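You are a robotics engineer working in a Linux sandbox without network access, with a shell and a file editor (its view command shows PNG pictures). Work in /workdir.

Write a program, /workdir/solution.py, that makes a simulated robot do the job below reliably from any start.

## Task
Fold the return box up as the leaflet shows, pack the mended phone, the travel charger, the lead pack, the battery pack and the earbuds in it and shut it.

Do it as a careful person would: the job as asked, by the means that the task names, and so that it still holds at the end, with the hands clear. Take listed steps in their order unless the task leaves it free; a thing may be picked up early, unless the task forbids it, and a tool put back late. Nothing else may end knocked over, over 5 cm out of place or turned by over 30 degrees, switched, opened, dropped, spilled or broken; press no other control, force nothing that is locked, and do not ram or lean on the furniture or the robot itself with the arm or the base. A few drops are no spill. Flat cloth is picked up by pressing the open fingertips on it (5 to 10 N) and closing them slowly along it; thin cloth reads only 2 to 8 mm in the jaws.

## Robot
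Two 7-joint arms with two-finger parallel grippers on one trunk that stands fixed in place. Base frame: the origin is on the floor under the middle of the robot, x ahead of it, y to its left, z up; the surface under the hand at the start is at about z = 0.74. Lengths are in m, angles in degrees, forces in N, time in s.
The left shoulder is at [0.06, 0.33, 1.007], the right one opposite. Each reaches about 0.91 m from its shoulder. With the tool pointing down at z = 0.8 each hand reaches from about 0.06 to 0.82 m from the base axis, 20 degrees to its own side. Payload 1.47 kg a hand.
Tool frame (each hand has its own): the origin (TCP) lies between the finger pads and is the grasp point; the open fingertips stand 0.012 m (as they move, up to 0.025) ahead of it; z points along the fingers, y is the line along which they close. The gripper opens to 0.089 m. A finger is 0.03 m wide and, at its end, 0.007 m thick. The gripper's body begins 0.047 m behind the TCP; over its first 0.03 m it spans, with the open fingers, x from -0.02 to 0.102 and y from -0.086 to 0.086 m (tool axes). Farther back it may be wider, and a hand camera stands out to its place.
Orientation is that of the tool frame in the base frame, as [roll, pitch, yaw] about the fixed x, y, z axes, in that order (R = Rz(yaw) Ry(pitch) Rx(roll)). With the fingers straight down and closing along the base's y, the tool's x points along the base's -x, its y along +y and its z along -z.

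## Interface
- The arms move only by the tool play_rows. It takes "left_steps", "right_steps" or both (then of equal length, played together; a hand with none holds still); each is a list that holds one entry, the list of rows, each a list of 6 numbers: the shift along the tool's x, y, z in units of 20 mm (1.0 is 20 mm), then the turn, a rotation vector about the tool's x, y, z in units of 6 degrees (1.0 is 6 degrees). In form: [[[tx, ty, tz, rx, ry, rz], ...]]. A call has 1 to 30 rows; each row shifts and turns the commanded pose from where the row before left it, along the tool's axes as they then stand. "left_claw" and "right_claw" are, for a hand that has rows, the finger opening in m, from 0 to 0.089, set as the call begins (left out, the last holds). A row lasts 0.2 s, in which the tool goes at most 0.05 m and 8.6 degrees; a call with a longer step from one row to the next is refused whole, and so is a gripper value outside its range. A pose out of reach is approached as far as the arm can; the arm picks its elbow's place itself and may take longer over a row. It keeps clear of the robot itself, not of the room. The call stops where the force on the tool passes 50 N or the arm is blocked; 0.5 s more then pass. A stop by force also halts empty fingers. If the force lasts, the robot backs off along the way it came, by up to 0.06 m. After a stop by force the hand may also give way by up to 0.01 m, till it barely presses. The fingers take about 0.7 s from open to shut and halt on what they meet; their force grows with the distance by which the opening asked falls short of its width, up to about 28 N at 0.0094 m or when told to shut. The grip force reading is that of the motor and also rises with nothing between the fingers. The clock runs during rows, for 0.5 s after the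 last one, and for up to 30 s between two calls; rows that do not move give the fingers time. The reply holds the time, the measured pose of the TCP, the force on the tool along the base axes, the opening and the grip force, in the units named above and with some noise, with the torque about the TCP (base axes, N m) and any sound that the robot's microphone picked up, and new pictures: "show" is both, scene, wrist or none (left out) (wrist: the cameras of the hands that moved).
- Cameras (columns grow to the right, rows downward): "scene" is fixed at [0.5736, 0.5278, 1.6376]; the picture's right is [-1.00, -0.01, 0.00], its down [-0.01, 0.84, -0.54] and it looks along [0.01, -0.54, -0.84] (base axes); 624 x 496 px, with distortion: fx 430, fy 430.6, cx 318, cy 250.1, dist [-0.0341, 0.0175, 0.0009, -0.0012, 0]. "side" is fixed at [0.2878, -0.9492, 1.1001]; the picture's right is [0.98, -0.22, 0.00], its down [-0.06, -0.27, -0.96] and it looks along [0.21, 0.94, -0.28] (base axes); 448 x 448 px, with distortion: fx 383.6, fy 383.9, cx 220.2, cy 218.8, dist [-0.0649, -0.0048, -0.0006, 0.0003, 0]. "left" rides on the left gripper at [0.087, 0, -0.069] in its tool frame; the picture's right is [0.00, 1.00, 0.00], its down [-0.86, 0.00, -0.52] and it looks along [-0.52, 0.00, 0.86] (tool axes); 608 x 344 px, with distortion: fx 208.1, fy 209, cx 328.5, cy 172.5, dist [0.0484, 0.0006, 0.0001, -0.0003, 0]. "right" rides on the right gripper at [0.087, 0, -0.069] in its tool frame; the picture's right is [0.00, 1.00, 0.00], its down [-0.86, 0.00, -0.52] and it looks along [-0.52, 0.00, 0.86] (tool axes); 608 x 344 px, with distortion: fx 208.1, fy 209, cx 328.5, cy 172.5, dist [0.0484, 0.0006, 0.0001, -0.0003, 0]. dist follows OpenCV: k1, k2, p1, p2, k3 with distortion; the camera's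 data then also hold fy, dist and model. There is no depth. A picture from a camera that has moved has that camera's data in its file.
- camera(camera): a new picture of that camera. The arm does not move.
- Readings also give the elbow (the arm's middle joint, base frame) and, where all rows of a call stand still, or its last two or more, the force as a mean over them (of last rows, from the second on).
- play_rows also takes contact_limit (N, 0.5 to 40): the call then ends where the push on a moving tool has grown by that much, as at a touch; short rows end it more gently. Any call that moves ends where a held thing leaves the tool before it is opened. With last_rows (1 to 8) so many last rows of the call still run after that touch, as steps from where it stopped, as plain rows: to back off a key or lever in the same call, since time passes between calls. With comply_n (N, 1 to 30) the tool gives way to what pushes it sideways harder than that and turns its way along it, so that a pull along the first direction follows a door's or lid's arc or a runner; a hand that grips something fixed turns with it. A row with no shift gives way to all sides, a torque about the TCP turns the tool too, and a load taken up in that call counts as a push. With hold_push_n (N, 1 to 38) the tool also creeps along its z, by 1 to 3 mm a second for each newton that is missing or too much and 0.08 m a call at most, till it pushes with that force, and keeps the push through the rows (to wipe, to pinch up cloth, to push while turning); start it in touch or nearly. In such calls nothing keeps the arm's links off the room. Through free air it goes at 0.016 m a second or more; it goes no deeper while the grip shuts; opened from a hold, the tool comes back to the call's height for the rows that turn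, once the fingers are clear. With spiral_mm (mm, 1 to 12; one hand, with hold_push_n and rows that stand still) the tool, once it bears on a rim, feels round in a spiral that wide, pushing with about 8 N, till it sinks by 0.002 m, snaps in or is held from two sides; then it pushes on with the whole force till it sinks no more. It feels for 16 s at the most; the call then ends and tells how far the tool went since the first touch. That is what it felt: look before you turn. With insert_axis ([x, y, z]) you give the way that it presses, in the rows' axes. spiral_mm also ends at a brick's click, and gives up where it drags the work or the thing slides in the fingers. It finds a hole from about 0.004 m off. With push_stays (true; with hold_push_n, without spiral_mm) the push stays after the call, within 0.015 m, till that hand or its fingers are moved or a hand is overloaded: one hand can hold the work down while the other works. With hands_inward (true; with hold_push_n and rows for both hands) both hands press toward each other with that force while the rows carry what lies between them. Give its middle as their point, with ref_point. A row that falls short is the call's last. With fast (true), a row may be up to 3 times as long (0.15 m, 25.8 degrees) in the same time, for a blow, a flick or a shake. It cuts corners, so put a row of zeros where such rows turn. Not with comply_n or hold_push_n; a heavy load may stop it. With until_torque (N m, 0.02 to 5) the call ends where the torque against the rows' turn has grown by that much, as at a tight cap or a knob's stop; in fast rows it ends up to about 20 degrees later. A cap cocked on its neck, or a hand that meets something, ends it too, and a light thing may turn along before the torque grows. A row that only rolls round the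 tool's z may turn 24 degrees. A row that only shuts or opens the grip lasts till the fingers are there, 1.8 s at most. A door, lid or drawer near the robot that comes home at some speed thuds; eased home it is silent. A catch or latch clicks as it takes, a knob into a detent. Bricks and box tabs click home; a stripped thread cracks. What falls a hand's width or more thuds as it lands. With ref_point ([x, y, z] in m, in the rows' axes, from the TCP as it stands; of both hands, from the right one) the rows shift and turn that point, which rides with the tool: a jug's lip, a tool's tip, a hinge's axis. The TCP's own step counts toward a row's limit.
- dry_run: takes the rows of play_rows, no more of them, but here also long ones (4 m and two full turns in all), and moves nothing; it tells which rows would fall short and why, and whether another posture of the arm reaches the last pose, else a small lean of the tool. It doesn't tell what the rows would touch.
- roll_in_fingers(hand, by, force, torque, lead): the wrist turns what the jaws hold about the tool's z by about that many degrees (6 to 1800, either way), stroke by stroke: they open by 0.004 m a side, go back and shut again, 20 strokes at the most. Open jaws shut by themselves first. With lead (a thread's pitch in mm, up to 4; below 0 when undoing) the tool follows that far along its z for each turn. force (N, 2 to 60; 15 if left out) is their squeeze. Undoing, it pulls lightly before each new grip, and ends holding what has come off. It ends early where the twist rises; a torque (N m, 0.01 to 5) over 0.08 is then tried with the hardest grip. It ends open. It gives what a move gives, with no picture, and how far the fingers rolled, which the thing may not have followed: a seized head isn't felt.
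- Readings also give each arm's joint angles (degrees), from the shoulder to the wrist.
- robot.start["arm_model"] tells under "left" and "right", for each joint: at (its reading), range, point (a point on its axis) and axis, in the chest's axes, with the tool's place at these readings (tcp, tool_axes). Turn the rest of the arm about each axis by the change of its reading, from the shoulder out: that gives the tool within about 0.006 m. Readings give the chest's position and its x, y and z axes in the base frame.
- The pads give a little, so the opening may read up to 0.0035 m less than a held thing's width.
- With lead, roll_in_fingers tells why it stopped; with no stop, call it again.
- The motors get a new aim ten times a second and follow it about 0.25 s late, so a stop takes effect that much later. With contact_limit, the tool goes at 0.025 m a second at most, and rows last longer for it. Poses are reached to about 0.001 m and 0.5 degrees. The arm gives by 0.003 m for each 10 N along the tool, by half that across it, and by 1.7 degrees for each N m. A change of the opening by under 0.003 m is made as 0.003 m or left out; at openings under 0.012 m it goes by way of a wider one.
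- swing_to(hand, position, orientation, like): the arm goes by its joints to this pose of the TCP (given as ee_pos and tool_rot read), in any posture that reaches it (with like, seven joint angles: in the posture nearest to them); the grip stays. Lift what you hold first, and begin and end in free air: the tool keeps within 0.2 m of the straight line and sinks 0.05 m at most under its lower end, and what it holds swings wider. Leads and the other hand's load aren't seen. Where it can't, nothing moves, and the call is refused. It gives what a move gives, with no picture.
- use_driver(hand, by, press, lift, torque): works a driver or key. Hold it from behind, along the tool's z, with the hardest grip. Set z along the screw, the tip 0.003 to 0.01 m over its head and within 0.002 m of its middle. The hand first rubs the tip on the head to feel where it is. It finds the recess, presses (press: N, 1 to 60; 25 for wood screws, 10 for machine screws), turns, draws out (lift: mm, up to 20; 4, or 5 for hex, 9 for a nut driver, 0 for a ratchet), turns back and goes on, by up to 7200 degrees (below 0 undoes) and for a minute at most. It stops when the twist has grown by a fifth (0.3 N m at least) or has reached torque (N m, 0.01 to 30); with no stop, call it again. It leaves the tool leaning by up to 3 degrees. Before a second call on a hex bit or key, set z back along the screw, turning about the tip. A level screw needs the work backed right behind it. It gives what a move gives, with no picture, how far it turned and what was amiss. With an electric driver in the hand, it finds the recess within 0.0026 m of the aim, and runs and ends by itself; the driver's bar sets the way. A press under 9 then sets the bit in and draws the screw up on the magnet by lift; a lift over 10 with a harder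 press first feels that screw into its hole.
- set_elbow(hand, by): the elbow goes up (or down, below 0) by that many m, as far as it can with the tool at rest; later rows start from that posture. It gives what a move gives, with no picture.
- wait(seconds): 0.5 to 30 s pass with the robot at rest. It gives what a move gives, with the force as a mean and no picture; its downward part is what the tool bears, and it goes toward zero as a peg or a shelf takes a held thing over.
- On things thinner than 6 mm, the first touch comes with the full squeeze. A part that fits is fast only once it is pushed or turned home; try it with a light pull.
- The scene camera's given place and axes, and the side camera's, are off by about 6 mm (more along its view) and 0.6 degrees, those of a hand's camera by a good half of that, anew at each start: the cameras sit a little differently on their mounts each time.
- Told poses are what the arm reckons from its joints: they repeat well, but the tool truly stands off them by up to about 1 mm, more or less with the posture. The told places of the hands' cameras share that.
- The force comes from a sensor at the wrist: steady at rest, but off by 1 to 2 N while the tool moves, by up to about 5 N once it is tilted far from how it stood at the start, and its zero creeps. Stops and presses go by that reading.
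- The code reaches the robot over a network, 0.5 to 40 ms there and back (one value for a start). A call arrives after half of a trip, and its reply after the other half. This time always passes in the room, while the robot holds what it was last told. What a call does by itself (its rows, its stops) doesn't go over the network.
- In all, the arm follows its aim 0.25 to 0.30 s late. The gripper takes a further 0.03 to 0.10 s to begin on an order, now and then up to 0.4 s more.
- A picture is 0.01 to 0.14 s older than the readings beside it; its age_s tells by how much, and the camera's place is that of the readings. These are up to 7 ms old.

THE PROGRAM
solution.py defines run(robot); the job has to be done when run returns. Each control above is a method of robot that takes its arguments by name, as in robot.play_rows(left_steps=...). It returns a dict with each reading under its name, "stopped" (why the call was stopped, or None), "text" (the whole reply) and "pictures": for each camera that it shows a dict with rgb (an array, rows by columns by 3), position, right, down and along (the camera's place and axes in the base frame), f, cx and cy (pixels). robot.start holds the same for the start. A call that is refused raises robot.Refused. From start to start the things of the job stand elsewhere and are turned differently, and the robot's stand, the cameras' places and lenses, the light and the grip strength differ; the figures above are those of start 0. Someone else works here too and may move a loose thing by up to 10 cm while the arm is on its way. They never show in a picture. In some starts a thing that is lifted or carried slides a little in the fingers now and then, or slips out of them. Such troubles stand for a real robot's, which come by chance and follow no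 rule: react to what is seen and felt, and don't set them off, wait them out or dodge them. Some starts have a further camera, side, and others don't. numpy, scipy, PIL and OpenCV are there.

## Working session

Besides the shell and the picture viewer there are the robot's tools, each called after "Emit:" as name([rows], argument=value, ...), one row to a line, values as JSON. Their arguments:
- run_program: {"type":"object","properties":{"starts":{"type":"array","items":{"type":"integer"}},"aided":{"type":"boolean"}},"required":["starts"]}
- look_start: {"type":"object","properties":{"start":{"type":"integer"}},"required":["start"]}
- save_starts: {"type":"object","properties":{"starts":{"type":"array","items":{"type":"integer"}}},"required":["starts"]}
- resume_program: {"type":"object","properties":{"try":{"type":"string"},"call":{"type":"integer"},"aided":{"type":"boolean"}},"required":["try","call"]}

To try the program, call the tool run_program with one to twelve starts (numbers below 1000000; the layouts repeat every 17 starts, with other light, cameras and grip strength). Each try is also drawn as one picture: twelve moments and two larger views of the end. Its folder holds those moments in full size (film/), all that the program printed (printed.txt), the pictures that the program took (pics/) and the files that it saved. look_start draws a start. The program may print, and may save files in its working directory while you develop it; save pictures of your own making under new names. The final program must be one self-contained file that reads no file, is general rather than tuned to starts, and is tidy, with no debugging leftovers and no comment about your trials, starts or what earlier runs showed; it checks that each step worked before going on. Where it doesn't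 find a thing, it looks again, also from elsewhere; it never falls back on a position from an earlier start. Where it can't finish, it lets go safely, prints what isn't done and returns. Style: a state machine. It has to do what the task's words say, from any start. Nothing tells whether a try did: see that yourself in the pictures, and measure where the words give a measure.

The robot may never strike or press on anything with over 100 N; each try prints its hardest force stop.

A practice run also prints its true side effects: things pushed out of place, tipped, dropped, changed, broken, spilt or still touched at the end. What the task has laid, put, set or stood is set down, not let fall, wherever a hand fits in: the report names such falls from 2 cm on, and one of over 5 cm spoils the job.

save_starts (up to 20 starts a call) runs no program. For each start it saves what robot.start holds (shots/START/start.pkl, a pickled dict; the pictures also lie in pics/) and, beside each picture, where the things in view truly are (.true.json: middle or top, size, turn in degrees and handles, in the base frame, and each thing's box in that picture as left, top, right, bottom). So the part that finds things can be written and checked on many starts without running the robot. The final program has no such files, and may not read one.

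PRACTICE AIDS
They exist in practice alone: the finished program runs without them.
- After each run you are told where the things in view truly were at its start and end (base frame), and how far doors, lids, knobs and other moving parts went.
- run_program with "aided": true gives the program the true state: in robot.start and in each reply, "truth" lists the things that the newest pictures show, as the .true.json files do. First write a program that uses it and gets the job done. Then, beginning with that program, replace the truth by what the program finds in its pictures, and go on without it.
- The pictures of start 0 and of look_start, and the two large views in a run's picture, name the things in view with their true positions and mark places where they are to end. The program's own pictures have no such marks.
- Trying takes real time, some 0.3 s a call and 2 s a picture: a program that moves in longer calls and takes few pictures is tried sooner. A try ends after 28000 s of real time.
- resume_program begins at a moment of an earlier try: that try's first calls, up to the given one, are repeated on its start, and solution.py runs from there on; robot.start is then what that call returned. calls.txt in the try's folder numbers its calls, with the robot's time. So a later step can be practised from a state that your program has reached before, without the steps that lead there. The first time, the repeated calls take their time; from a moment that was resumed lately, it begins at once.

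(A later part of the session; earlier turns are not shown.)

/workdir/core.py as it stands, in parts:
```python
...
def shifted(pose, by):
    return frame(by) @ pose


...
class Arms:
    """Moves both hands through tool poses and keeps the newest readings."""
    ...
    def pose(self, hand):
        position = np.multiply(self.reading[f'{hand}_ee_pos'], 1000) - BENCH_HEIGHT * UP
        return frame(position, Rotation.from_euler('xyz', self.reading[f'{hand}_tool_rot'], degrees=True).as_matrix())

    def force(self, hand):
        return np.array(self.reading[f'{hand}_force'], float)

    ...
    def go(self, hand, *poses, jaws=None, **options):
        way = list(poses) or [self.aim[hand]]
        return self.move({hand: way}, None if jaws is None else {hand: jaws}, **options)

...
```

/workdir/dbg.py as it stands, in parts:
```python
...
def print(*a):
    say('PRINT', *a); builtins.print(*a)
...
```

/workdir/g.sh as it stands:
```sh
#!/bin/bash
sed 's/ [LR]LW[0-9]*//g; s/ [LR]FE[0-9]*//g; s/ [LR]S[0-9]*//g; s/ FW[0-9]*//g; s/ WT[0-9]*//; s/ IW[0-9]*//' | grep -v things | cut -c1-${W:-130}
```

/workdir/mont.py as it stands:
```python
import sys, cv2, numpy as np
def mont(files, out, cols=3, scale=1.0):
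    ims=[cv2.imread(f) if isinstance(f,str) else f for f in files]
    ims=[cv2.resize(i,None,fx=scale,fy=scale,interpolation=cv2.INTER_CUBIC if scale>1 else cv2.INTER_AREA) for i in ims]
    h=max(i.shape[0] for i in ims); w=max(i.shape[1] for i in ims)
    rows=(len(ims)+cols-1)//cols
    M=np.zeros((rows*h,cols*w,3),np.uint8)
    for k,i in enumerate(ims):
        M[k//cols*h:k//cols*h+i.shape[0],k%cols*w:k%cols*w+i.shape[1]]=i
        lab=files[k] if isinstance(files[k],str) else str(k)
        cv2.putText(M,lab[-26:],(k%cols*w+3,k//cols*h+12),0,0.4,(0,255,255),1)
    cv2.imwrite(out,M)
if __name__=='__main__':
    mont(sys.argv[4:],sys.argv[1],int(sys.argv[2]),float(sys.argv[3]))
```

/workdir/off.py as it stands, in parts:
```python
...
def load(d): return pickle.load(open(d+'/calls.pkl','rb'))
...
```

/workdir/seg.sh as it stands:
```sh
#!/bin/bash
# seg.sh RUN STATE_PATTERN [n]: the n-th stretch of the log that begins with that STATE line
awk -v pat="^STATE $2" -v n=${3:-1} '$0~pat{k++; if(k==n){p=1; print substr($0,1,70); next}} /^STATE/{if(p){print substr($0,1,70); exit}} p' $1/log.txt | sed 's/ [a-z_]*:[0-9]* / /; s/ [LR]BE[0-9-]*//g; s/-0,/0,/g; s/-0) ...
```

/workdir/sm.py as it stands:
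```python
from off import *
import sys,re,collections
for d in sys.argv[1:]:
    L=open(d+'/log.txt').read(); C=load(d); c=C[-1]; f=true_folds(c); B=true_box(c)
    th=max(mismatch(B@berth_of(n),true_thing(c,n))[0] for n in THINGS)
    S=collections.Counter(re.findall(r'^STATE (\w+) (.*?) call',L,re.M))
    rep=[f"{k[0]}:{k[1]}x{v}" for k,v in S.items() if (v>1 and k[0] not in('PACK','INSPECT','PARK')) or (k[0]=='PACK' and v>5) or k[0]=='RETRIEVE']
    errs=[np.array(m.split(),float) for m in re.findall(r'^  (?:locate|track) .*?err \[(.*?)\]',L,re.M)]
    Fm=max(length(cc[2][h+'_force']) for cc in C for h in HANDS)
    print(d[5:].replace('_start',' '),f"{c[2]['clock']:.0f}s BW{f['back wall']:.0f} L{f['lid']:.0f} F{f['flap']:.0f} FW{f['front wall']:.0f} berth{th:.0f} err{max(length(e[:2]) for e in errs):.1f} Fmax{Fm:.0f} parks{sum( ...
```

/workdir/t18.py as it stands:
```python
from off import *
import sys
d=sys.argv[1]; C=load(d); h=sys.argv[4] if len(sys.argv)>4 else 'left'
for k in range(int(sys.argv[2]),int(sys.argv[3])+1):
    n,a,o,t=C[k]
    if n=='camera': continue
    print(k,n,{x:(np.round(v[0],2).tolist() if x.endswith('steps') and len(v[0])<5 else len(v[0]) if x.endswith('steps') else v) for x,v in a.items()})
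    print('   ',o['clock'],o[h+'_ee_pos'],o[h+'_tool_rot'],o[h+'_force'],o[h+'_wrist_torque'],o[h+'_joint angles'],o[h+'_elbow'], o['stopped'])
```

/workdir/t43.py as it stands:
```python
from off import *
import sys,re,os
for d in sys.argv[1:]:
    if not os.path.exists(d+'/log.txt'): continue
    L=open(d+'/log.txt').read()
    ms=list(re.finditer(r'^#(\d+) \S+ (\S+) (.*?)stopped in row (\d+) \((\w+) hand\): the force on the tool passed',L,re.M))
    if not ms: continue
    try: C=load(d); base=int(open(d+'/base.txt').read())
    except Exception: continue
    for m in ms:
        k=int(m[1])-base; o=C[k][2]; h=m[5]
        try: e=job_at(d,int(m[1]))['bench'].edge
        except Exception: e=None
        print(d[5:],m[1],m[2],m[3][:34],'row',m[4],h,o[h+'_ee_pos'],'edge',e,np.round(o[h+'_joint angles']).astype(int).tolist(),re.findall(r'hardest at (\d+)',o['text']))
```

Emit:
run_program(starts=[144,149,150,151,152,145], aided=true)

```text
start 144: the program ran to its end; ended at 704 s after 370 calls; force stops 1, the hardest at 50 N; side effects: none; picture: runs/073_start144/film.png
truly, at the start (base frame, m): return box middle [0.393, 0.117, 0.741], turned -79.0 degrees; mended phone middle [0.594, 0.314, 0.748], turned -158.0 degrees; return box inside top [0.395, 0.117, 0.743], turned -79.0 degrees; travel charger middle [0.453, 0.411, 0.751], turned -110.0 degrees; lead pack middle [0.419, -0.117, 0.75], turned 152.0 degrees; battery pack middle [0.408, -0.297, 0.748], turned 31.0 degrees; earbuds middle [0.468, -0.188, 0.751], turned -9.0 degrees; return box right back ear middle [0.502, 0.001, 0.741], turned to 0.0 degrees (shut 90.0, open 0.0); return box leaflet middle [0.637, -0.305, 0.873], turned -90.0 degrees; return box right lid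 wing middle [0.582, 0.027, 0.741], turned to 0.0 degrees (shut 90.0, open 0.0); return box right side middle [0.419, -0.016, 0.741], turned to 0.0 degrees (shut 90.0, open 0.0); return box left side middle [0.367, 0.249, 0.741], turned to 0.0 degrees (shut 90.0, open 0.0); return box left back ear middle [0.45, 0.265, 0.741], turned to 0.0 degrees (shut 90.0, open 0.0); return box right front ear middle [0.333, -0.032, 0.741], turned to -0.0 degrees (shut 90.0, open 0.0); return box back wall middle [0.477, 0.133, 0.741], turned to -0.0 degrees (shut 90.0, open 0.0); return box lid middle [0.555, 0.148, 0.741], turned to -0.0 degrees (shut 90.0, open 0.0)
truly, at the end (base frame, m): return box middle [0.414, 0.079, 0.741], turned -69.0 degrees; mended phone middle [0.445, 0.092, 0.751], turned -160.0 degrees; return box inside top [0.415, 0.08, 0.743], turned -69.0 degrees; travel charger middle [0.383, 0.106, 0.754], turned -160.0 degrees; lead pack middle [0.445, 0.007, 0.753], turned 21.0 degrees; battery pack middle [0.39, 0.154, 0.751], turned 20.0 degrees; earbuds middle [0.403, 0.052, 0.754], turned -159.0 degrees; return box left lid wing middle [0.38, 0.181, 0.771], turned to 89.8 degrees (shut 90.0, open 0.0); return box left side middle [0.374, 0.184, 0.765], turned to 89.2 degrees (shut 90.0, open 0.0); return box left back ear middle [0.438, 0.18, 0.765], turned to 89.4 degrees (shut 90.0, open 0.0); return box leaflet middle [0.637, -0.305, 0.873], turned -90.0 degrees; return box left front ear middle [0.33, 0.136, 0.765], turned to 89.6 degrees (shut 90.0, open 0.0); return box lid middle [0.42, 0.082, 0.788], turned to 92.7 degrees (shut 90.0, open 0.0); return box back wall middle [0.472, 0.102, 0.765], turned to 87.3 degrees (shut 90.0, open 0.0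); power bank sleeve middle [0.48, 0.525, 0.781], turned -90.0 degrees; return box wall top middle [0.359, 0.059, 0.789], turned to 89.7 degrees (shut 90.0, open 0.0)
truly, parts that move: return box right back ear turns from 90 (shut) to 0 (open) degrees: 0 at the start, -55 to 141.3 on the way, 89.4 at the end; return box right lid wing turns from 90 (shut) to 0 (open) degrees: 0 at the start, 0 to 158.6 on the way, 94.1 at the end; return box right side turns from 90 (shut) to 0 (open) degrees: 0 at the start, 0 to 153.5 on the way, 89.2 at the end; return box left side turns from 90 (shut) to 0 (open) degrees: 0 at the start, 0 to 152.6 on the way, 89.2 at the end; return box left back ear turns from 90 (shut) to 0 (open) degrees: 0 at the start, -51.8 to 142.3 on the way, 89.4 at the end; return box right front ear turns from 90 (shut) to 0 (open) degrees: -0 at the start, -55 to 148.5 on the way, 89.6 at the end; return box back wall turns from 90 (shut) to 0 (open) degrees: -0 at the start, -0.5 to 90.5 on the way, 87.3 at the end; return box lid turns from 90 (shut) to 0 (open) degrees: -0 at the start, -0 to 92.7 on the way, 92.7 at the end
FRONT_WALL (front wall): the arm was held up: stopped in row 3 (left hand): the force on the tool passed its limit at 50 N (the readings are from after the stop); the commanded pose is now the measured one

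start 149: the program ran to its end; ended at 630 s after 335 calls; force stops 0; side effects: none; picture: runs/073_start149/film.png
truly, at the start (base frame, m): return box middle [0.431, 0.002, 0.741], turned -101.0 degrees; mended phone middle [0.443, 0.259, 0.748], turned 40.0 degrees; return box inside top [0.432, 0.002, 0.743], turned -101.0 degrees; travel charger middle [0.646, 0.231, 0.751], turned 168.0 degrees; lead pack middle [0.543, -0.28, 0.75], turned -176.0 degrees; battery pack middle [0.404, -0.321, 0.748], turned -42.0 degrees; earbuds middle [0.478, -0.21, 0.751], turned -35.0 degrees; return box left side middle [0.456, 0.135, 0.741], turned to 0.0 degrees (shut 90.0, open 0.0); return box left front ear middle [0.37, 0.151, 0.741], turned to -0.0 degrees (shut 90.0, open 0.0); return box left back ear middle [0.539, 0.119, 0.741], turned to 0.0 degrees (shut 90.0, open 0.0); return box front wall middle [0.347, 0.018, 0.741], turned to -0.0 degrees (shut 90.0, open 0.0); return box wall top middle [0.32, 0.023, 0.741], turned to -0.0 degrees (shut 90.0, open 0.0); return box back wall middle [0.514, -0.014, 0.741], turned to -0.0 degrees (shut 90.0, open 0.0); return box right side middle [0.406, -0.131, 0.741], turned to 0.0 degrees (shut 90.0, open 0.0); return box left lid wing middle [0.619, 0.093, 0.741], turned to 0.0 degrees (shut 90.0, open 0.0); return box inner wall middle [0.294, 0.028, 0.741], turned to -0.0 degrees (shut 90.0, open 0.0)
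truly, at the end (base frame, m): return box middle [0.402, 0.019, 0.741], turned -85.0 degrees; mended phone middle [0.433, 0.022, 0.751], turned 5.0 degrees; return box inside top [0.403, 0.019, 0.743], turned -85.0 degrees; travel charger middle [0.376, 0.052, 0.754], turned -175.0 degrees; lead pack middle [0.413, -0.06, 0.753], turned -174.0 degrees; battery pack middle [0.398, 0.1, 0.751], turned -175.0 degrees; earbuds middle [0.382, -0.004, 0.754], turned 5.0 degrees; shallow cell frame middle [0.403, 0.425, 0.746], turned -90.0 degrees; return box left lid wing middle [0.397, 0.126, 0.771], turned to 89.8 degrees (shut 90.0, open 0.0); return box left side middle [0.392, 0.13, 0.765], turned to 89.3 degrees (shut 90.0, open 0.0); power bank lid middle [0.49, 0.425, 0.751], turned -90.0 degrees; return box left back ear middle [0.453, 0.109, 0.765], turned to 89.4 degrees (shut 90.0, open 0.0); power bank sleeve middle [0.58, 0.425, 0.781], turned -90.0 degrees; return box right lid wing middle [0.415, -0.087, 0.771], turned to 92.3 degrees (shut 90.0, open 0.0); return box right side middle [0.411, -0.093, 0.765], turned to 89.3 degrees (shut 90.0, open 0.0); return box left front ear middle [0.336, 0.096, 0.765], turned to 89.6 degrees (shut 90.0, open 0.0)
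truly, parts that move: return box left side turns from 90 (shut) to 0 (open) degrees: 0 at the start, 0 to 152.8 on the way, 89.3 at the end; return box left front ear turns from 90 (shut) to 0 (open) degrees: -0 at the start, -52.8 to 150.4 on the way, 89.6 at the end; return box left back ear turns from 90 (shut) to 0 (open) degrees: 0 at the start, -52.7 to 142.2 on the way, 89.4 at the end; return box front wall turns from 90 (shut) to 0 (open) degrees: -0 at the start, -0.1 to 90.9 on the way, 89.4 at the end; return box wall top turns from 90 (shut) to 0 (open) degrees: -0 at the start, -1 to 98.4 on the way, 91 at the end; return box back wall turns from 90 (shut) to 0 (open) degrees: -0 at the start, -0.4 to 90.5 on the way, 87.3 at the end; return box right side turns from 90 (shut) to 0 (open) degrees: 0 at the start, 0 to 150.6 on the way, 89.3 at the end; return box left lid wing turns from 90 (shut) to 0 (open) degrees: 0 at the start, 0 to 158.3 on the way, 89.8 at the end
PACK (packing): the battery pack is not between the fingers

start 150: the program ran to its end; ended at 601 s after 321 calls; force stops 0; side effects: none; picture: runs/073_start150/film.png
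truly, at the start (base frame, m): return box middle [0.473, -0.032, 0.741], turned -57.0 degrees; mended phone middle [0.35, 0.234, 0.748], turned 178.0 degrees; return box inside top [0.475, -0.031, 0.743], turned -57.0 degrees; travel charger middle [0.424, 0.195, 0.751], turned 39.0 degrees; lead pack middle [0.348, -0.247, 0.75], turned -68.0 degrees; battery pack middle [0.441, -0.399, 0.748], turned 143.0 degrees; earbuds middle [0.474, -0.264, 0.751], turned 84.0 degrees; return box left back ear middle [0.471, 0.128, 0.741], turned to 0.0 degrees (shut 90.0, open 0.0); return box left side middle [0.399, 0.082, 0.741], turned to 0.0 degrees (shut 90.0, open 0.0); return box back wall middle [0.545, 0.015, 0.741], turned to -0.0 degrees (shut 90.0, open 0.0); return box left lid wing middle [0.546, 0.164, 0.741], turned to 0.0 degrees (shut 90.0, open 0.0); return box left front ear middle [0.326, 0.034, 0.741], turned to -0.0 degrees (shut 90.0, open 0.0); return box lid middle [0.612, 0.058, 0.741], turned to -0.0 degrees (shut 90.0, open 0.0); return box front wall middle [0.402, -0.078, 0.741], turned to -0.0 degrees (shut 90.0, open 0.0); return box wall top middle [0.379, -0.093, 0.741], turned to -0.0 degrees (shut 90.0, open 0.0); return box right front ear middle [0.474, -0.193, 0.741], turned to -0.0 degrees (shut 90.0, open 0.0)
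truly, at the end (base frame, m): return box middle [0.395, 0.018, 0.741], turned -90.0 degrees; mended phone middle [0.425, 0.016, 0.751], turned -179.0 degrees; return box inside top [0.397, 0.018, 0.743], turned -90.0 degrees; travel charger middle [0.373, 0.053, 0.754], turned 1.0 degrees; lead pack middle [0.399, -0.063, 0.753], turned -179.0 degrees; battery pack middle [0.396, 0.096, 0.751], turned 0.0 degrees; earbuds middle [0.374, -0.005, 0.754], turned 1.0 degrees; power bank lid middle [0.44, 0.425, 0.751], turned -90.0 degrees; power bank sleeve middle [0.53, 0.425, 0.781], turned -90.0 degrees; shallow cell frame middle [0.353, 0.425, 0.746], turned -90.0 degrees; return box left lid wing middle [0.399, 0.125, 0.771], turned to 90.2 degrees (shut 90.0, open 0.0); return box left side middle [0.394, 0.13, 0.765], turned to 89.7 degrees (shut 90.0, open 0.0); return box left back ear middle [0.453, 0.104, 0.765], turned to 89.4 degrees (shut 90.0, open 0.0); return box right lid wing middle [0.4, -0.088, 0.771], turned to 92.8 degrees (shut 90.0, open 0.0); return box right side middle [0.395, -0.093, 0.765], turned to 89.3 degrees (shut 90.0, open 0.0); return box left front ear middle [0.336, 0.101, 0.765], turned to 89.6 degrees (shut 90.0, open 0.0)
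truly, parts that move: return box left back ear turns from 90 (shut) to 0 (open) degrees: 0 at the start, -51.2 to 146.6 on the way, 89.4 at the end; return box left side turns from 90 (shut) to 0 (open) degrees: 0 at the start, 0 to 152.4 on the way, 89.7 at the end; return box back wall turns from 90 (shut) to 0 (open) degrees: -0 at the start, -0.2 to 90.5 on the way, 87.3 at the end; return box left lid wing turns from 90 (shut) to 0 (open) degrees: 0 at the start, 0 to 159.3 on the way, 90.2 at the end; return box left front ear turns from 90 (shut) to 0 (open) degrees: -0 at the start, -51.2 to 152.6 on the way, 89.6 at the end; return box lid turns from 90 (shut) to 0 (open) degrees: -0 at the start, -0.3 to 92.8 on the way, 92.8 at the end; return box front wall turns from 90 (shut) to 0 (open) degrees: -0 at the start, -0.1 to 90.6 on the way, 89.4 at the end; return box wall top turns from 90 (shut) to 0 (open) degrees: -0 at the start, -0.6 to 98.4 on the way, 91.4 at the end

start 151: the program ran to its end; ended at 626 s after 335 calls; force stops 0; side effects: none; picture: runs/073_start151/film.png
truly, at the start (base frame, m): return box middle [0.513, 0.022, 0.741], turned -104.0 degrees; mended phone middle [0.46, 0.274, 0.748], turned 76.0 degrees; return box inside top [0.515, 0.021, 0.743], turned -104.0 degrees; travel charger middle [0.59, 0.218, 0.751], turned 82.0 degrees; lead pack middle [0.48, -0.278, 0.75], turned -96.0 degrees; battery pack middle [0.609, -0.32, 0.748], turned -118.0 degrees; earbuds middle [0.558, -0.21, 0.751], turned 178.0 degrees; return box right side middle [0.48, -0.109, 0.741], turned to 0.0 degrees (shut 90.0, open 0.0); return box right front ear middle [0.395, -0.087, 0.741], turned to -0.0 degrees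 (shut 90.0, open 0.0); return box inner wall middle [0.379, 0.056, 0.741], turned to -0.0 degrees (shut 90.0, open 0.0); return box wall top middle [0.405, 0.05, 0.741], turned to -0.0 degrees (shut 90.0, open 0.0); return box left front ear middle [0.462, 0.174, 0.741], turned to -0.0 degrees (shut 90.0, open 0.0); return box front wall middle [0.431, 0.043, 0.741], turned to -0.0 degrees (shut 90.0, open 0.0); return box right back ear middle [0.562, -0.13, 0.741], turned to 0.0 degrees (shut 90.0, open 0.0); return box left side middle [0.547, 0.153, 0.741], turned to 0.0 degrees (shut 90.0, open 0.0); return box right lid wing middle [0.645, -0.141, 0.741], turned to 0.0 degrees (shut 90.0, open 0.0)
truly, at the end (base frame, m): return box middle [0.445, 0.039, 0.741], turned -74.0 degrees; mended phone middle [0.476, 0.051, 0.751], turned 15.0 degrees; return box inside top [0.446, 0.04, 0.743], turned -74.0 degrees; travel charger middle [0.419, 0.068, 0.754], turned 16.0 degrees; lead pack middle [0.47, -0.036, 0.753], turned -164.0 degrees; battery pack middle [0.427, 0.117, 0.751], turned -164.0 degrees; earbuds middle [0.43, 0.011, 0.754], turned -164.0 degrees; return box left lid wing middle [0.42, 0.143, 0.771], turned to 90.4 degrees (shut 90.0, open 0.0); return box left side middle [0.414, 0.147, 0.765], turned to 89.2 degrees (shut 90.0, open 0.0); shallow cell frame middle [0.453, 0.425, 0.746], turned -90.0 degrees; return box left back ear middle [0.478, 0.137, 0.765], turned to 89.4 degrees (shut 90.0, open 0.0); return box left front ear middle [0.366, 0.103, 0.765], turned to 89.6 degrees (shut 90.0, open 0.0); power bank lid middle [0.54, 0.425, 0.751], turned -90.0 degrees; return box right side middle [0.475, -0.068, 0.765], turned to 89.2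 degrees (shut 90.0, open 0.0); return box right front ear middle [0.411, -0.056, 0.765], turned to 89.6 degrees (shut 90.0, open 0.0); return box lid middle [0.452, 0.041, 0.788], turned to 92.7 degrees (shut 90.0, open 0.0)
truly, parts that move: return box right side turns from 90 (shut) to 0 (open) degrees: 0 at the start, 0 to 154.1 on the way, 89.2 at the end; return box right front ear turns from 90 (shut) to 0 (open) degrees: -0 at the start, -57 to 151.2 on the way, 89.6 at the end; return box inner wall turns from 90 (shut) to 0 (open) degrees: -0 at the start, -0.2 to 108.7 on the way, 89.1 at the end; return box wall top turns from 90 (shut) to 0 (open) degrees: -0 at the start, -0.6 to 98.4 on the way, 90 at the end; return box left front ear turns from 90 (shut) to 0 (open) degrees: -0 at the start, -56.9 to 148.2 on the way, 89.6 at the end; return box front wall turns from 90 (shut) to 0 (open) degrees: -0 at the start, -0.6 to 90.6 on the way, 89.4 at the end; return box right back ear turns from 90 (shut) to 0 (open) degrees: 0 at the start, -56.9 to 143.5 on the way, 89.4 at the end; return box left side turns from 90 (shut) to 0 (open) degrees: 0 at the start, 0 to 154 on the way, 89.2 at the end

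start 152: the program ran to its end; ended at 681 s after 365 calls; force stops 0; side effects: none; picture: runs/073_start152/film.png
truly, at the start (base frame, m): return box middle [0.528, -0.033, 0.741], turned -101.0 degrees; mended phone middle [0.442, 0.215, 0.748], turned -63.0 degrees; return box inside top [0.53, -0.034, 0.743], turned -101.0 degrees; travel charger middle [0.588, 0.227, 0.751], turned -91.0 degrees; lead pack middle [0.438, -0.404, 0.75], turned -4.0 degrees; battery pack middle [0.392, -0.317, 0.748], turned 5.0 degrees; earbuds middle [0.534, -0.307, 0.751], turned -161.0 degrees; return box left front ear middle [0.469, 0.116, 0.741], turned to -0.0 degrees (shut 90.0, open 0.0); return box left side middle [0.555, 0.099, 0.741], turned to 0.0 degrees (shut 90.0, open 0.0); return box wall top middle [0.418, -0.012, 0.741], turned to -0.0 degrees (shut 90.0, open 0.0); return box front wall middle [0.445, -0.017, 0.741], turned to -0.0 degrees (shut 90.0, open 0.0); return box inner wall middle [0.392, -0.006, 0.741], turned to -0.0 degrees (shut 90.0, open 0.0); return box right front ear middle [0.416, -0.149, 0.741], turned to -0.0 degrees (shut 90.0, open 0.0); return box right side middle [0.502, -0.166, 0.741], turned to 0.0 degrees (shut 90.0, open 0.0); return box left back ear middle [0.638, 0.082, 0.741], turned to 0.0 degrees (shut 90.0, open 0.0); return box right back ear middle [0.585, -0.182, 0.741], turned to 0.0 degrees (shut 90.0, open 0.0)
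truly, at the end (base frame, m): return box middle [0.426, -0.001, 0.741], turned -74.0 degrees; mended phone middle [0.457, 0.007, 0.751], turned -164.0 degrees; return box inside top [0.427, -0.001, 0.743], turned -74.0 degrees; travel charger middle [0.396, 0.025, 0.754], turned 16.0 degrees; lead pack middle [0.45, -0.077, 0.753], turned 16.0 degrees; battery pack middle [0.406, 0.075, 0.751], turned 16.0 degrees; earbuds middle [0.412, -0.03, 0.754], turned -165.0 degrees; shallow cell frame middle [0.403, 0.375, 0.746], turned -90.0 degrees; power bank lid middle [0.49, 0.375, 0.751], turned -90.0 degrees; power bank sleeve middle [0.58, 0.375, 0.781], turned -90.0 degrees; return box left lid wing middle [0.4, 0.103, 0.771], turned to 90.4 degrees (shut 90.0, open 0.0); return box left side middle [0.396, 0.107, 0.765], turned to 89.1 degrees (shut 90.0, open 0.0); return box right side middle [0.455, -0.109, 0.765], turned to 89.1 degrees (shut 90.0, open 0.0); return box right lid wing middle [0.457, -0.102, 0.771], turned to 93.2 degrees (shut 90.0, open 0.0); return box right front ear middle [0.391, -0.096, 0.765], turned to 89.6 degrees (shut 90.0, open 0.0); return box left back ear middle [0.459, 0.097, 0.765], turned to 89.4 degrees (shut 90.0, open 0.0)
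truly, parts that move: return box left front ear turns from 90 (shut) to 0 (open) degrees: -0 at the start, -56.1 to 148.2 on the way, 89.6 at the end; return box left side turns from 90 (shut) to 0 (open) degrees: 0 at the start, 0 to 153.8 on the way, 89.1 at the end; return box wall top turns from 90 (shut) to 0 (open) degrees: -0 at the start, -0 to 98.4 on the way, 87.9 at the end; return box front wall turns from 90 (shut) to 0 (open) degrees: -0 at the start, -0.1 to 90.9 on the way, 89.4 at the end; return box inner wall turns from 90 (shut) to 0 (open) degrees: -0 at the start, -0 to 108.9 on the way, 91.3 at the end; return box right front ear turns from 90 (shut) to 0 (open) degrees: -0 at the start, -44.2 to 153.8 on the way, 89.6 at the end; return box right side turns from 90 (shut) to 0 (open) degrees: 0 at the start, 0 to 150.5 on the way, 89.1 at the end; return box left back ear turns from 90 (shut) to 0 (open) degrees: 0 at the start, -56.1 to 140.5 on the way, 89.4 at the end
PACK (packing): the load left the fingers

start 145: the program ran to its end; ended at 662 s after 363 calls; force stops 0; side effects: none; picture: runs/073_start145/film.png
truly, at the start (base frame, m): return box middle [0.444, -0.004, 0.741], turned -65.0 degrees; mended phone middle [0.42, 0.29, 0.748], turned -161.0 degrees; return box inside top [0.446, -0.003, 0.743], turned -65.0 degrees; travel charger middle [0.582, 0.245, 0.751], turned -179.0 degrees; lead pack middle [0.342, -0.342, 0.75], turned -113.0 degrees; battery pack middle [0.36, -0.237, 0.748], turned -23.0 degrees; earbuds middle [0.48, -0.288, 0.751], turned 113.0 degrees; return box left back ear middle [0.463, 0.154, 0.741], turned to 0.0 degrees (shut 90.0, open 0.0); return box left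 side middle [0.386, 0.118, 0.741], turned to 0.0 degrees (shut 90.0, open 0.0); return box back wall middle [0.521, 0.033, 0.741], turned to -0.0 degrees (shut 90.0, open 0.0); return box left lid wing middle [0.542, 0.181, 0.741], turned to 0.0 degrees (shut 90.0, open 0.0); return box left front ear middle [0.307, 0.08, 0.741], turned to -0.0 degrees (shut 90.0, open 0.0); return box lid middle [0.593, 0.067, 0.741], turned to -0.0 degrees (shut 90.0, open 0.0); return box right front ear middle [0.423, -0.163, 0.741], turned to -0.0 degrees (shut 90.0, open 0.0); return box front wall middle [0.367, -0.041, 0.741], turned to -0.0 degrees (shut 90.0, open 0.0); return box right side middle [0.502, -0.126, 0.741], turned to 0.0 degrees (shut 90.0, open 0.0)
truly, at the end (base frame, m): return box middle [0.42, 0.041, 0.741], turned -82.0 degrees; mended phone middle [0.453, 0.047, 0.751], turned -171.0 degrees; return box inside top [0.422, 0.041, 0.743], turned -82.0 degrees; travel charger middle [0.393, 0.071, 0.754], turned -172.0 degrees; lead pack middle [0.435, -0.037, 0.753], turned -172.0 degrees; battery pack middle [0.411, 0.121, 0.751], turned -171.0 degrees; earbuds middle [0.405, 0.017, 0.754], turned -172.0 degrees; return box left lid wing middle [0.409, 0.147, 0.771], turned to 90.0 degrees (shut 90.0, open 0.0); return box left side middle [0.404, 0.152, 0.765], turned to 89.2 degrees (shut 90.0, open 0.0); power bank lid middle [0.44, 0.425, 0.751], turned -90.0 degrees; power bank sleeve middle [0.53, 0.425, 0.781], turned -90.0 degrees; shallow cell frame middle [0.353, 0.425, 0.746], turned -90.0 degrees; return box left back ear middle [0.466, 0.134, 0.765], turned to 89.4 degrees (shut 90.0, open 0.0); return box left front ear middle [0.351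, 0.114, 0.765], turned to 89.6 degrees (shut 90.0, open 0.0); return box leaflet middle [0.665, -0.395, 0.873], turned -94.0 degrees; return box right side middle [0.436, -0.07, 0.765], turned to 89.2 degrees (shut 90.0, open 0.0)
truly, parts that move: return box left back ear turns from 90 (shut) to 0 (open) degrees: 0 at the start, -48.4 to 144.3 on the way, 89.4 at the end; return box left side turns from 90 (shut) to 0 (open) degrees: 0 at the start, 0 to 151.6 on the way, 89.2 at the end; return box back wall turns from 90 (shut) to 0 (open) degrees: -0 at the start, -0.3 to 90.5 on the way, 87.6 at the end; return box left lid wing turns from 90 (shut) to 0 (open) degrees: 0 at the start, 0 to 155.7 on the way, 90 at the end; return box left front ear turns from 90 (shut) to 0 (open) degrees: -0 at the start, -48.5 to 154 on the way, 89.6 at the end; return box lid turns from 90 (shut) to 0 (open) degrees: -0 at the start, -0 to 92.3 on the way, 92.3 at the end; return box right front ear turns from 90 (shut) to 0 (open) degrees: -0 at the start, -56.1 to 149.7 on the way, 89.6 at the end; return box front wall turns from 90 (shut) to 0 (open) degrees: -0 at the start, -0.1 to 90.6 on the way, 89.4 at the end
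PACK (packing): the battery pack is not between the fingers
```

```bash
cd /workdir && python3 sm.py runs/073_* | cut -c1-200; python3 t43.py runs/073_start144; W=250 ./seg.sh runs/073_start144 FRONT_WALL 1 | sed 's/stops so far[^|]*//' | W=150 ./g.sh | head -12;  W=250 ./seg.sh runs/073_start144 FRONT_WALL 2 | sed 's/stops so far[^|]*//' | W=150 ./g.sh | head -14; for r in 149 150 151 152 145; do W=250 ./seg.sh runs/073_start$r FRONT_WALL 1 | ./g.sh | sed -n 6,10p | cut -c1-70 | tr '\n' ' '; echo; done
```

```text
073 144 704s BW87 L93 F87 FW89 berth3 err2.3 Fmax35 parks1 slides2 FRONT_WALL:front wallx2 FRONT_WALL (front wall): the arm was held up: stopped in row 3 (left h  
073 145 662s BW88 L92 F87 FW89 berth3 err2.7 Fmax36 parks1 slides2 PACK:packingx6 PACK (packing): the battery pack is not between the fingers  
073 149 630s BW87 L93 F87 FW89 berth2 err1.6 Fmax36 parks0 slides1 PACK:packingx6 PACK (packing): the battery pack is not between the fingers  
073 150 601s BW87 L93 F87 FW89 berth2 err5.5 Fmax36 parks0 slides1  
073 151 626s BW87 L93 F87 FW89 berth4 err2.8 Fmax35 parks1 slides2  
073 152 680s BW88 L92 F88 FW89 berth2 err2.9 Fmax35 parks1 slides1 PACK:packingx6 PACK (packing): the load left the fingers  
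073_start144 112 engage:1647 L(-174,61,-0.1) F(-1,0,2) stops so row 3 left [0.2389, 0.1163, 0.7643] edge 220.0 [-14, -21, 75, 165, 45, 28, 117] ['50']
STATE FRONT_WALL front wall call 104 207s [421.4  81.1   8.2]   [[-7, 
#105 213s L(-177,62,29.3) F(0,0,0) R(20,-51,3.4) F(0,-1,3) | B(421,80,8)
#106 215s R(21,-50,2.7) F(0,-1,29) | B(422,82,8)
  track front wall err [-1.3  0.4  0.7] {} 
#109 217s L(-176,62,2.9) F(-1,0,0) | B(422,82,8)
#110 218s L(-176,62,3.2) F(-1,0,0) | B(422,82,8)
#111 219s L(-176,62,-0.4) F(0,0,2) | B(422,82,8)
#112 220s L(-174,61,-0.1) F(-1,0,2) | B(422,81,8)
PRINT FRONT_WALL (front wall): the arm was held stopped in row 3 (left hand): the force on the tool passed its limit at 50 N (the readings are from af
#113 222s L(-174,62,169.7) F(-1,0,0) | B(423,82,8)
#114 224s R(22,-51,168.7) F(0,0,0) | B(423,82,8)
#115 225s L(-174,62,169.9) F(-1,0,0) R(22,-51,168.5) F(0,0,0) | B(423,82,8)
STATE FRONT_WALL front wall call 118 228s [422.9  83.1   8.3]   [[-1, 
#119 234s L(-176,63,29.3) F(-1,0,0) R(21,-51,3.3) F(0,-2,5) | B(423,82,8)
#120 236s R(23,-49,2.6) F(1,-1,29) | B(424,83,8)
  track front wall err [-1.2  0.9  0.8] {} 
#123 238s L(-176,63,2.4) F(-1,0,1) | B(424,83,8)
#124 239s L(-176,63,2.5) F(0,0,1) | B(424,83,8)
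#125 241s L(-176,62,0.0) F(-1,0,2) | B(424,83,8)
#126 242s L(-168,63,0.0) F(-9,2,7) | B(424,83,8)
#127 243s L(-168,64,0.1) F(-7,0,1) | B(424,83,8)
#128 247s L(-140,66,43.2) F(-12,6,9) | B(428,83,7)
#129 248s L(-180,63,27.0) F(0,0,0) | B(428,83,7)
  track front wall err [ 0.1 -0.1  1.3] {'wall top': (0, 14)} 
#132 250s L(-180,63,2.8) F(-1,0,1) | B(428,83,7)
#133 251s L(-180,63,2.9) F(0,0,0) | B(427,83,7)
#84 170s L(-177,62,2.8) F(0,0,0) | B(430,4,-11) #85 172s L(-176,62,-0.2) F(0,0,0) | B(430,4,-11) #86 173s L(-176,63,-0.8) F(0,0,0) | B(430,4,-11) #87 174s L(-176,63,-1.9) F(0,0,0) | B(430,4,-11) #88 176s L(-169,63,-0.3) F(-7,0,2) |-1-2 B(430,4,-11) 
#93 184s L(-176,64,3.0) F(0,0,0) | B(394,20,0) #94 185s L(-176,64,-0.2) F(0,0,0) | B(394,20,0) #95 186s L(-177,64,-1.1) F(0,0,0) | B(394,20,0) #96 187s L(-176,63,-2.0) F(0,0,0) | B(394,20,0) #97 189s L(-167,64,-0.5) F(-5,0,1) |-1 B(395,20,0) 
#94 187s L(-176,63,2.6) F(1,0,0) | B(446,41,0) #95 188s L(-176,63,-0.6) F(1,0,0) | B(446,41,0) #96 189s L(-176,64,-1.5) F(1,0,0) | B(446,41,0) #97 190s L(-176,64,-2.5) F(1,1,1) | B(446,41,0) #98 192s L(-168,64,-0.8) F(-6,-1,1) |-1 B(447,42,0) 
#84 171s L(-176,62,1.5) F(0,-1,0) | B(529,-32,-11) #85 172s L(-175,62,-0.1) F(0,-1,1) | B(529,-32,-11) #86 174s L(-170,63,0.0) F(-8,0,5) | B(529,-32,-11) #87 175s L(-169,63,0.0) F(-8,0,5) | B(529,-32,-11) #88 176s L(-169,63,0.0) F(-7,-1,2) | B(529,-32,-11) 
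#95 185s L(-177,62,3.1) F(0,0,0) | B(417,41,4) #96 186s L(-177,62,-1.2) F(0,0,0) | B(417,41,4) #97 187s L(-177,62,-2.2) F(0,0,0) | B(417,41,4) #98 188s L(-177,62,-3.0) F(0,0,0) | B(417,41,4) #99 190s L(-169,63,-0.9) F(-9,1,4) | B(417,41,4) 
```

```bash
cd /workdir && cat exp/short.py; python3 t18.py runs/073_start144 109 112 | cut -c1-260; python3 t18.py runs/073_start144 123 127 | cut -c1-260
```

```text
STEPS[3:] = []
109 play_rows {'contact_limit': 6, 'left_steps': [[-0.03, -0.06, 1.35, 0.0, 0.0, -0.09]]}
    216.8 [0.2372, 0.1171, 0.7673] [180.0, -0.1, 98.8] [-0.5, -0.1, 0.3] [0.01, -0.05, -0.01] [-11.8, -22.0, 73.2, 165.0, 46.0, 29.9, 117.0] [-0.0241, 0.2609, 1.2839] None
110 play_rows {'left_steps': [[0.0, 0.0, 0.0, 0.0, 0.0, -0.0], [0.0, 0.0, 0.0, 0.0, 0.0, -0.0], [0.0, 0.0, 0.0, 0.0, 0.0, -0.0]]}
    217.9 [0.2374, 0.1169, 0.7676] [179.9, 0.0, 98.8] [-0.6, -0.2, 0.5] [0.02, -0.06, -0.01] [-11.7, -22.1, 73.1, 165.0, 46.1, 29.9, 117.0] [-0.0241, 0.2609, 1.2839] None
111 play_rows {'left_steps': [[0.0, 0.0, 0.18, 0.0, 0.0, -0.0], [0.0, 0.0, 0.0, 0.0, 0.0, -0.0], [0.0, 0.0, 0.0, 0.0, 0.0, -0.0]]}
    219.1 [0.2371, 0.1164, 0.764] [179.9, 0.0, 98.8] [-0.1, 0.2, 1.9] [0.01, -0.07, 0.01] [-12.9, -20.9, 74.5, 165.0, 45.8, 28.5, 117.4] [-0.0179, 0.26, 1.2859] None
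112 play_rows {'left_steps': 5}
    220.1 [0.2389, 0.1163, 0.7643] [180.0, 0.0, 98.8] [-1.2, 0.1, 1.5] [-0.03, -0.06, 0.0] [-13.5, -20.6, 74.7, 164.8, 45.4, 28.5, 117.3] [-0.0161, 0.26, 1.286] stopped in row 3 (left hand): the force on the tool passed its limit at 50 N (the readings are from
123 play_rows {'contact_limit': 6, 'left_steps': [[-0.04, -0.03, 1.35, 0.0, 0.0, -0.08]]}
    238.2 [0.2394, 0.1188, 0.7668] [179.9, -0.3, 98.7] [-0.7, -0.2, 0.6] [0.03, -0.08, 0.01] [-7.5, -17.9, 67.0, 165.7, 38.2, 26.8, 122.0] [-0.003, 0.273, 1.2921] None
124 play_rows {'left_steps': [[-0.0, 0.0, 0.0, 0.0, 0.0, -0.0], [-0.0, 0.0, 0.0, 0.0, 0.0, -0.0], [-0.0, 0.0, 0.0, 0.0, 0.0, -0.0]]}
    239.4 [0.2395, 0.1188, 0.7669] [179.8, -0.2, 98.7] [-0.4, -0.1, 0.6] [0.01, -0.05, 0.01] [-7.4, -17.9, 67.0, 165.7, 38.3, 26.8, 122.0] [-0.0039, 0.2731, 1.2921] None
125 play_rows {'left_steps': [[-0.0, 0.0, 0.15, 0.0, 0.0, -0.0], [-0.0, 0.0, 0.0, 0.0, 0.0, -0.0], [-0.0, 0.0, 0.0, 0.0, 0.0, -0.0]]}
    240.6 [0.2395, 0.1181, 0.7644] [179.9, -0.2, 98.7] [-1.0, -0.1, 2.3] [0.0, -0.07, -0.01] [-8.3, -16.9, 67.9, 165.8, 37.8, 25.7, 122.4] [0.002, 0.272, 1.293] None
126 play_rows {'left_steps': 5}
    242.1 [0.2471, 0.1207, 0.7644] [-179.6, -0.3, 98.5] [-9.3, 0.8, 7.2] [-0.06, 0.06, -0.05] [-11.0, -15.6, 67.9, 165.1, 35.7, 25.8, 121.7] [0.01, 0.2709, 1.2938] None
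127 play_rows {'left_steps': [[0.05, -0.01, -0.06, 0.0, 0.0, -0.0], [0.0, 0.0, 0.0, 0.0, 0.0, -0.0], [0.0, 0.0, 0.0, 0.0, 0.0, -0.0]]}
    243.3 [0.2475, 0.1211, 0.7645] [-179.7, -0.3, 98.6] [-6.9, -1.5, 0.7] [-0.04, 0.07, -0.02] [-11.0, -15.7, 67.8, 165.1, 35.7, 25.8, 121.7] [0.01, 0.2709, 1.2938] None
```

```bash
cd /workdir && python3 - <<'EOF'
from off import *
C=load('runs/073_start144'); print(np.round(C[112][1]['left_steps'][0],3).tolist()); print(np.round(C[126][1]['left_steps'][0],3).tolist())
EOF
sed -n 110,114p runs/073_start144/calls.txt | cut -c1-150
cat > solution.py <<'EOF'
def run(robot):
    for k in range(10):
        o = robot.play_rows(left_steps=[[[0, 0.05, 0, 0, 0, 0]]])
        print(o['left_ee_pos'], o['left_force'], o['left_wrist_torque'], o['left_width'], o['stopped'])
EOF
```

```text
[[-0.0, 0.15, -0.003, 0.0, 0.0, -0.0], [0.0, 0.193, 0.0, 0.0, 0.0, -0.0], [0.0, 0.193, 0.0, 0.0, 0.0, -0.0], [0.0, 0.0, 0.0, 0.0, 0.0, -0.0], [0.0, 0.0, 0.0, 0.0, 0.0, -0.0]]
[[0.0, 0.15, -0.008, 0.0, 0.0, -0.0], [-0.0, 0.193, 0.0, 0.0, 0.0, -0.0], [0.0, 0.193, 0.0, 0.0, 0.0, -0.0], [0.0, 0.0, 0.0, 0.0, 0.0, -0.0], [0.0, 0.0, 0.0, 0.0, 0.0, -0.0]]
110 217.9 s play_rows
111 219.1 s play_rows
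112 220.1 s play_rows
113 222.0 s play_rows
114 224.0 s play_rows
```

Emit:
resume_program(try="runs/073_start144", call=111)

```text
start 144: the program ran to its end; ended at 227 s after 10 calls; force stops 0; side effects: px box is still touched; px box inner is still touched; picture: runs/074_start144/film.png
truly, at the start (base frame, m): return box middle [0.393, 0.117, 0.741], turned -79.0 degrees; mended phone middle [0.594, 0.314, 0.748], turned -158.0 degrees; return box inside top [0.395, 0.117, 0.743], turned -79.0 degrees; travel charger middle [0.453, 0.411, 0.751], turned -110.0 degrees; lead pack middle [0.419, -0.117, 0.75], turned 152.0 degrees; battery pack middle [0.408, -0.297, 0.748], turned 31.0 degrees; earbuds middle [0.468, -0.188, 0.751], turned -9.0 degrees; return box right back ear middle [0.502, 0.001, 0.741], turned to 0.0 degrees (shut 90.0, open 0.0); return box leaflet middle [0.637, -0.305, 0.873], turned -90.0 degrees; return box right lid wing middle [0.582, 0.027, 0.741], turned to 0.0 degrees (shut 90.0, open 0.0); return box right side middle [0.419, -0.016, 0.741], turned to 0.0 degrees (shut 90.0, open 0.0); return box left side middle [0.367, 0.249, 0.741], turned to 0.0 degrees (shut 90.0, open 0.0); return box left back ear middle [0.45, 0.265, 0.741], turned to 0.0 degrees (shut 90.0, open 0.0); return box right front ear middle [0.333, -0.032, 0.741], turned to -0.0 degrees (shut 90.0, open 0.0); return box back wall middle [0.477, 0.133, 0.741], turned to -0.0 degrees (shut 90.0, open 0.0); return box lid middle [0.555, 0.148, 0.741], turned to -0.0 degrees (shut 90.0, open 0.0)
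truly, at the end (base frame, m): return box middle [0.422, 0.082, 0.741], turned -82.0 degrees; mended phone middle [0.62, 0.442, 0.748], turned 12.0 degrees; return box inside top [0.424, 0.082, 0.743], turned -82.0 degrees; travel charger middle [0.453, 0.411, 0.751], turned -110.0 degrees; lead pack middle [0.419, -0.117, 0.75], turned 152.0 degrees; battery pack middle [0.408, -0.297, 0.748], turned 31.0 degrees; earbuds middle [0.468, -0.188, 0.751], turned -9.0 degrees; return box right back ear middle [0.497, 0.004, 0.767], turned to 81.2 degrees (shut 90.0, open 0.0); return box right side middle [0.439, -0.031, 0.765], turned to 85.5 degrees (shut 90.0, open 0.0); return box inner wall middle [0.285, 0.061, 0.742], turned to -0.0 degrees (shut 90.0, open 0.0); return box right front ear middle [0.375, -0.011, 0.767], turned to 84.9 degrees (shut 90.0, open 0.0); return box wall top middle [0.311, 0.065, 0.742], turned to -0.0 degrees (shut 90.0, open 0.0); return box back wall middle [0.507, 0.094, 0.741], turned to 0.1 degrees (shut 90.0, open 0.0); return box front wall middle [0.338, 0.069, 0.742], turned to 0.0 degrees (shut 90.0, open 0.0); return box left front ear middle [0.352, 0.155, 0.765], turned to 87.7 degrees (shut 90.0, open 0.0); return box left back ear middle [0.472, 0.175, 0.765], turned to 81.2 degrees (shut 90.0, open 0.0)
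truly, parts that move: return box right back ear turns from 90 (shut) to 0 (open) degrees: 0 at the start, -55 to 141.3 on the way, 81.2 at the end; return box right lid wing turns from 90 (shut) to 0 (open) degrees: 0 at the start, 0 to 0.2 on the way, 0.2 at the end; return box right side turns from 90 (shut) to 0 (open) degrees: 0 at the start, 0 to 153.5 on the way, 85.5 at the end; return box left side turns from 90 (shut) to 0 (open) degrees: 0 at the start, 0 to 152.6 on the way, 89.6 at the end; return box left back ear turns from 90 (shut) to 0 (open) degrees: 0 at the start, -51.8 to 142.3 on the way, 81.2 at the end; return box right front ear turns from 90 (shut) to 0 (open) degrees: -0 at the start, -55 to 148.5 on the way, 84.9 at the end; return box back wall turns from 90 (shut) to 0 (open) degrees: -0 at the start, -0 to 0.2 on the way, 0.1 at the end; return box lid turns from 90 (shut) to 0 (open) degrees: -0 at the start, -0 to -0 on the way, -0 at the end
[0.2377, 0.1168, 0.7641] [-2.3, 0.6, 4.8] [-0.01, -0.06, -0.02] 0.0 None
[0.2385, 0.1168, 0.7644] [-2.8, 0.1, 4.6] [0.01, -0.03, -0.01] 0.0 None
[0.24, 0.1169, 0.7641] [-2.9, 0.4, 4.9] [0.03, -0.03, 0.01] 0.0 None
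[0.2406, 0.1174, 0.7641] [-2.7, 0.3, 4.8] [0.02, -0.04, 0.0] 0.0 None
[0.2415, 0.1174, 0.7641] [-2.1, 0.2, 4.5] [0.03, -0.05, -0.01] 0.0 None
[0.2425, 0.1173, 0.7641] [-2.7, 0.6, 4.8] [0.04, -0.06, -0.03] 0.0 None
[0.2439, 0.1177, 0.7643] [-2.8, 0.5, 4.4] [0.05, -0.08, 0.02] 0.0 None
[0.2444, 0.1177, 0.7643] [-3.3, 0.3, 5.1] [0.03, -0.07, 0.0] 0.0 None
[0.2445, 0.1179, 0.7642] [-4.1, 0.4, 5.6] [0.02, -0.03, -0.01] 0.0 None
[0.245, 0.1179, 0.7642] [-7.7, -0.5, 6.9] [-0.01, 0.03, -0.03] 0.0 None
```

```bash
cd /workdir && cat core.py > solution.py && cat >> solution.py <<'EOF'

def run(robot):
    A = Arms(robot); P = shifted(A.pose('left'), (0, 0, -0.4)); A.aim['left'] = P; fwd = P[:3, 1]
    for name, dz, step in (('same', 0, 4), ('deeper', -0.3, 4), ('slow', -0.3, 1.5), ('fast', -0.3, 8), ('up', 0.6, 4)):
        out = []
        for k in range(5):
            S = shifted(P, (0, 0, dz))
            if out or name != 'same':
                A.go('left', shifted(A.aim['left'], (0, 0, 3)), shifted(P, (0, 0, 3.5)), pause=1); A.go('left', S, pause=2)
            f0 = A.force('left')[2]
            try:
                A.go('left', shifted(S, fwd * 3), shifted(S, fwd * 7), step=step, pause=2); out.append((float(f0), float(A.force('left')[2])))
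            except Trouble: out.append((float(f0), 'STOP'))
        print(name, out)
EOF
```

```text
(no output)
```

Emit:
resume_program(try="runs/073_start144", call=111)

```text
start 144: the program crashed; ended at 268 s after 39 calls; force stops 6, the hardest at 50 N; side effects: px box is still touched; picture: runs/075_start144/film.png
truly, at the start (base frame, m): return box middle [0.393, 0.117, 0.741], turned -79.0 degrees; mended phone middle [0.594, 0.314, 0.748], turned -158.0 degrees; return box inside top [0.395, 0.117, 0.743], turned -79.0 degrees; travel charger middle [0.453, 0.411, 0.751], turned -110.0 degrees; lead pack middle [0.419, -0.117, 0.75], turned 152.0 degrees; battery pack middle [0.408, -0.297, 0.748], turned 31.0 degrees; earbuds middle [0.468, -0.188, 0.751], turned -9.0 degrees; return box right back ear middle [0.502, 0.001, 0.741], turned to 0.0 degrees (shut 90.0, open 0.0); return box leaflet middle [0.637, -0.305, 0.873], turned -90.0 degrees; return box right lid wing middle [0.582, 0.027, 0.741], turned to 0.0 degrees (shut 90.0, open 0.0); return box right side middle [0.419, -0.016, 0.741], turned to 0.0 degrees (shut 90.0, open 0.0); return box left side middle [0.367, 0.249, 0.741], turned to 0.0 degrees (shut 90.0, open 0.0); return box left back ear middle [0.45, 0.265, 0.741], turned to 0.0 degrees (shut 90.0, open 0.0); return box right front ear middle [0.333, -0.032, 0.741], turned to -0.0 degrees (shut 90.0, open 0.0); return box back wall middle [0.477, 0.133, 0.741], turned to -0.0 degrees (shut 90.0, open 0.0); return box lid middle [0.555, 0.148, 0.741], turned to -0.0 degrees (shut 90.0, open 0.0)
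truly, at the end (base frame, m): return box middle [0.423, 0.082, 0.741], turned -82.0 degrees; return box inside top [0.425, 0.082, 0.743], turned -82.0 degrees; travel charger middle [0.453, 0.411, 0.751], turned -110.0 degrees; lead pack middle [0.419, -0.117, 0.75], turned 152.0 degrees; battery pack middle [0.408, -0.297, 0.748], turned 31.0 degrees; earbuds middle [0.468, -0.188, 0.751], turned -9.0 degrees; return box right back ear middle [0.498, 0.005, 0.767], turned to 81.2 degrees (shut 90.0, open 0.0); return box right side middle [0.44, -0.03, 0.765], turned to 85.5 degrees (shut 90.0, open 0.0); return box inner wall middle [0.286, 0.062, 0.742], turned to -0.0 degrees (shut 90.0, open 0.0); return box right front ear middle [0.376, -0.01, 0.767], turned to 84.9 degrees (shut 90.0, open 0.0); return box back wall middle [0.508, 0.094, 0.741], turned to 0.0 degrees (shut 90.0, open 0.0); return box wall top middle [0.312, 0.066, 0.742], turned to -0.0 degrees (shut 90.0, open 0.0); return box front wall middle [0.339, 0.069, 0.742], turned to 0.7 degrees (shut 90.0, open 0.0); return box left front ear middle [0.353, 0.155, 0.765], turned to 87.7 degrees (shut 90.0, open 0.0); return box left back ear middle [0.472, 0.176, 0.765], turned to 81.2 degrees (shut 90.0, open 0.0); return box lid middle [0.587, 0.106, 0.741], turned to 0.0 degrees (shut 90.0, open 0.0)
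truly, parts that move: return box right back ear turns from 90 (shut) to 0 (open) degrees: 0 at the start, 0 to 81.2 on the way, 81.2 at the end; return box right lid wing turns from 90 (shut) to 0 (open) degrees: 0 at the start, 0 to 0 on the way, 0 at the end; return box right side turns from 90 (shut) to 0 (open) degrees: 0 at the start, 0 to 85.5 on the way, 85.5 at the end; return box left side turns from 90 (shut) to 0 (open) degrees: 0 at the start, 0 to 0 on the way, 0 at the end; return box left back ear turns from 90 (shut) to 0 (open) degrees: 0 at the start, 0 to 81.2 on the way, 81.2 at the end; return box right front ear turns from 90 (shut) to 0 (open) degrees: -0 at the start, -0 to 84.9 on the way, 84.9 at the end; return box back wall turns from 90 (shut) to 0 (open) degrees: -0 at the start, -0 to 0.1 on the way, 0 at the end; return box lid turns from 90 (shut) to 0 (open) degrees: -0 at the start, -0 to -0 on the way, 0 at the end
same [(1.9, 'STOP'), (1.3, 0.5), (1.1, 0.3), (1.2, 0.4), (1.7, 0.4)]
deeper [(0.9, 'STOP'), (3.3, 'STOP'), (1.4, 'STOP'), (0.5, 4.1), (1.4, 'STOP')]
Traceback (most recent call last):
  File "solution.py", line 2007, in run
    A.go('left', shifted(A.aim['left'], (0, 0, 3)), shifted(P, (0, 0, 3.5)), pause=1); A.go('left', S, pause=2)
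                                                                                       ~~~~^^^^^^^^^^^^^^^^^^^^
  File "solution.py", line 437, in go
    return self.move({hand: way}, None if jaws is None else {hand: jaws}, **options)
           ~~~~~~~~~^^^^^^^^^^^^^^^^^^^^^^^^^^^^^^^^^^^^^^^^^^^^^^^^^^^^^^^^^^^^^^^^
  File "solution.py", line 431, in move
    raise Trouble(f'the arm was held up: {reply["stopped"] or "out of reach"}')
<run_path>.Trouble: the arm was held up: stopped in row 3 (left hand): the force on the tool passed its limit at 50 N (the readings are from after the stop); the commanded pose is now the measured one
```

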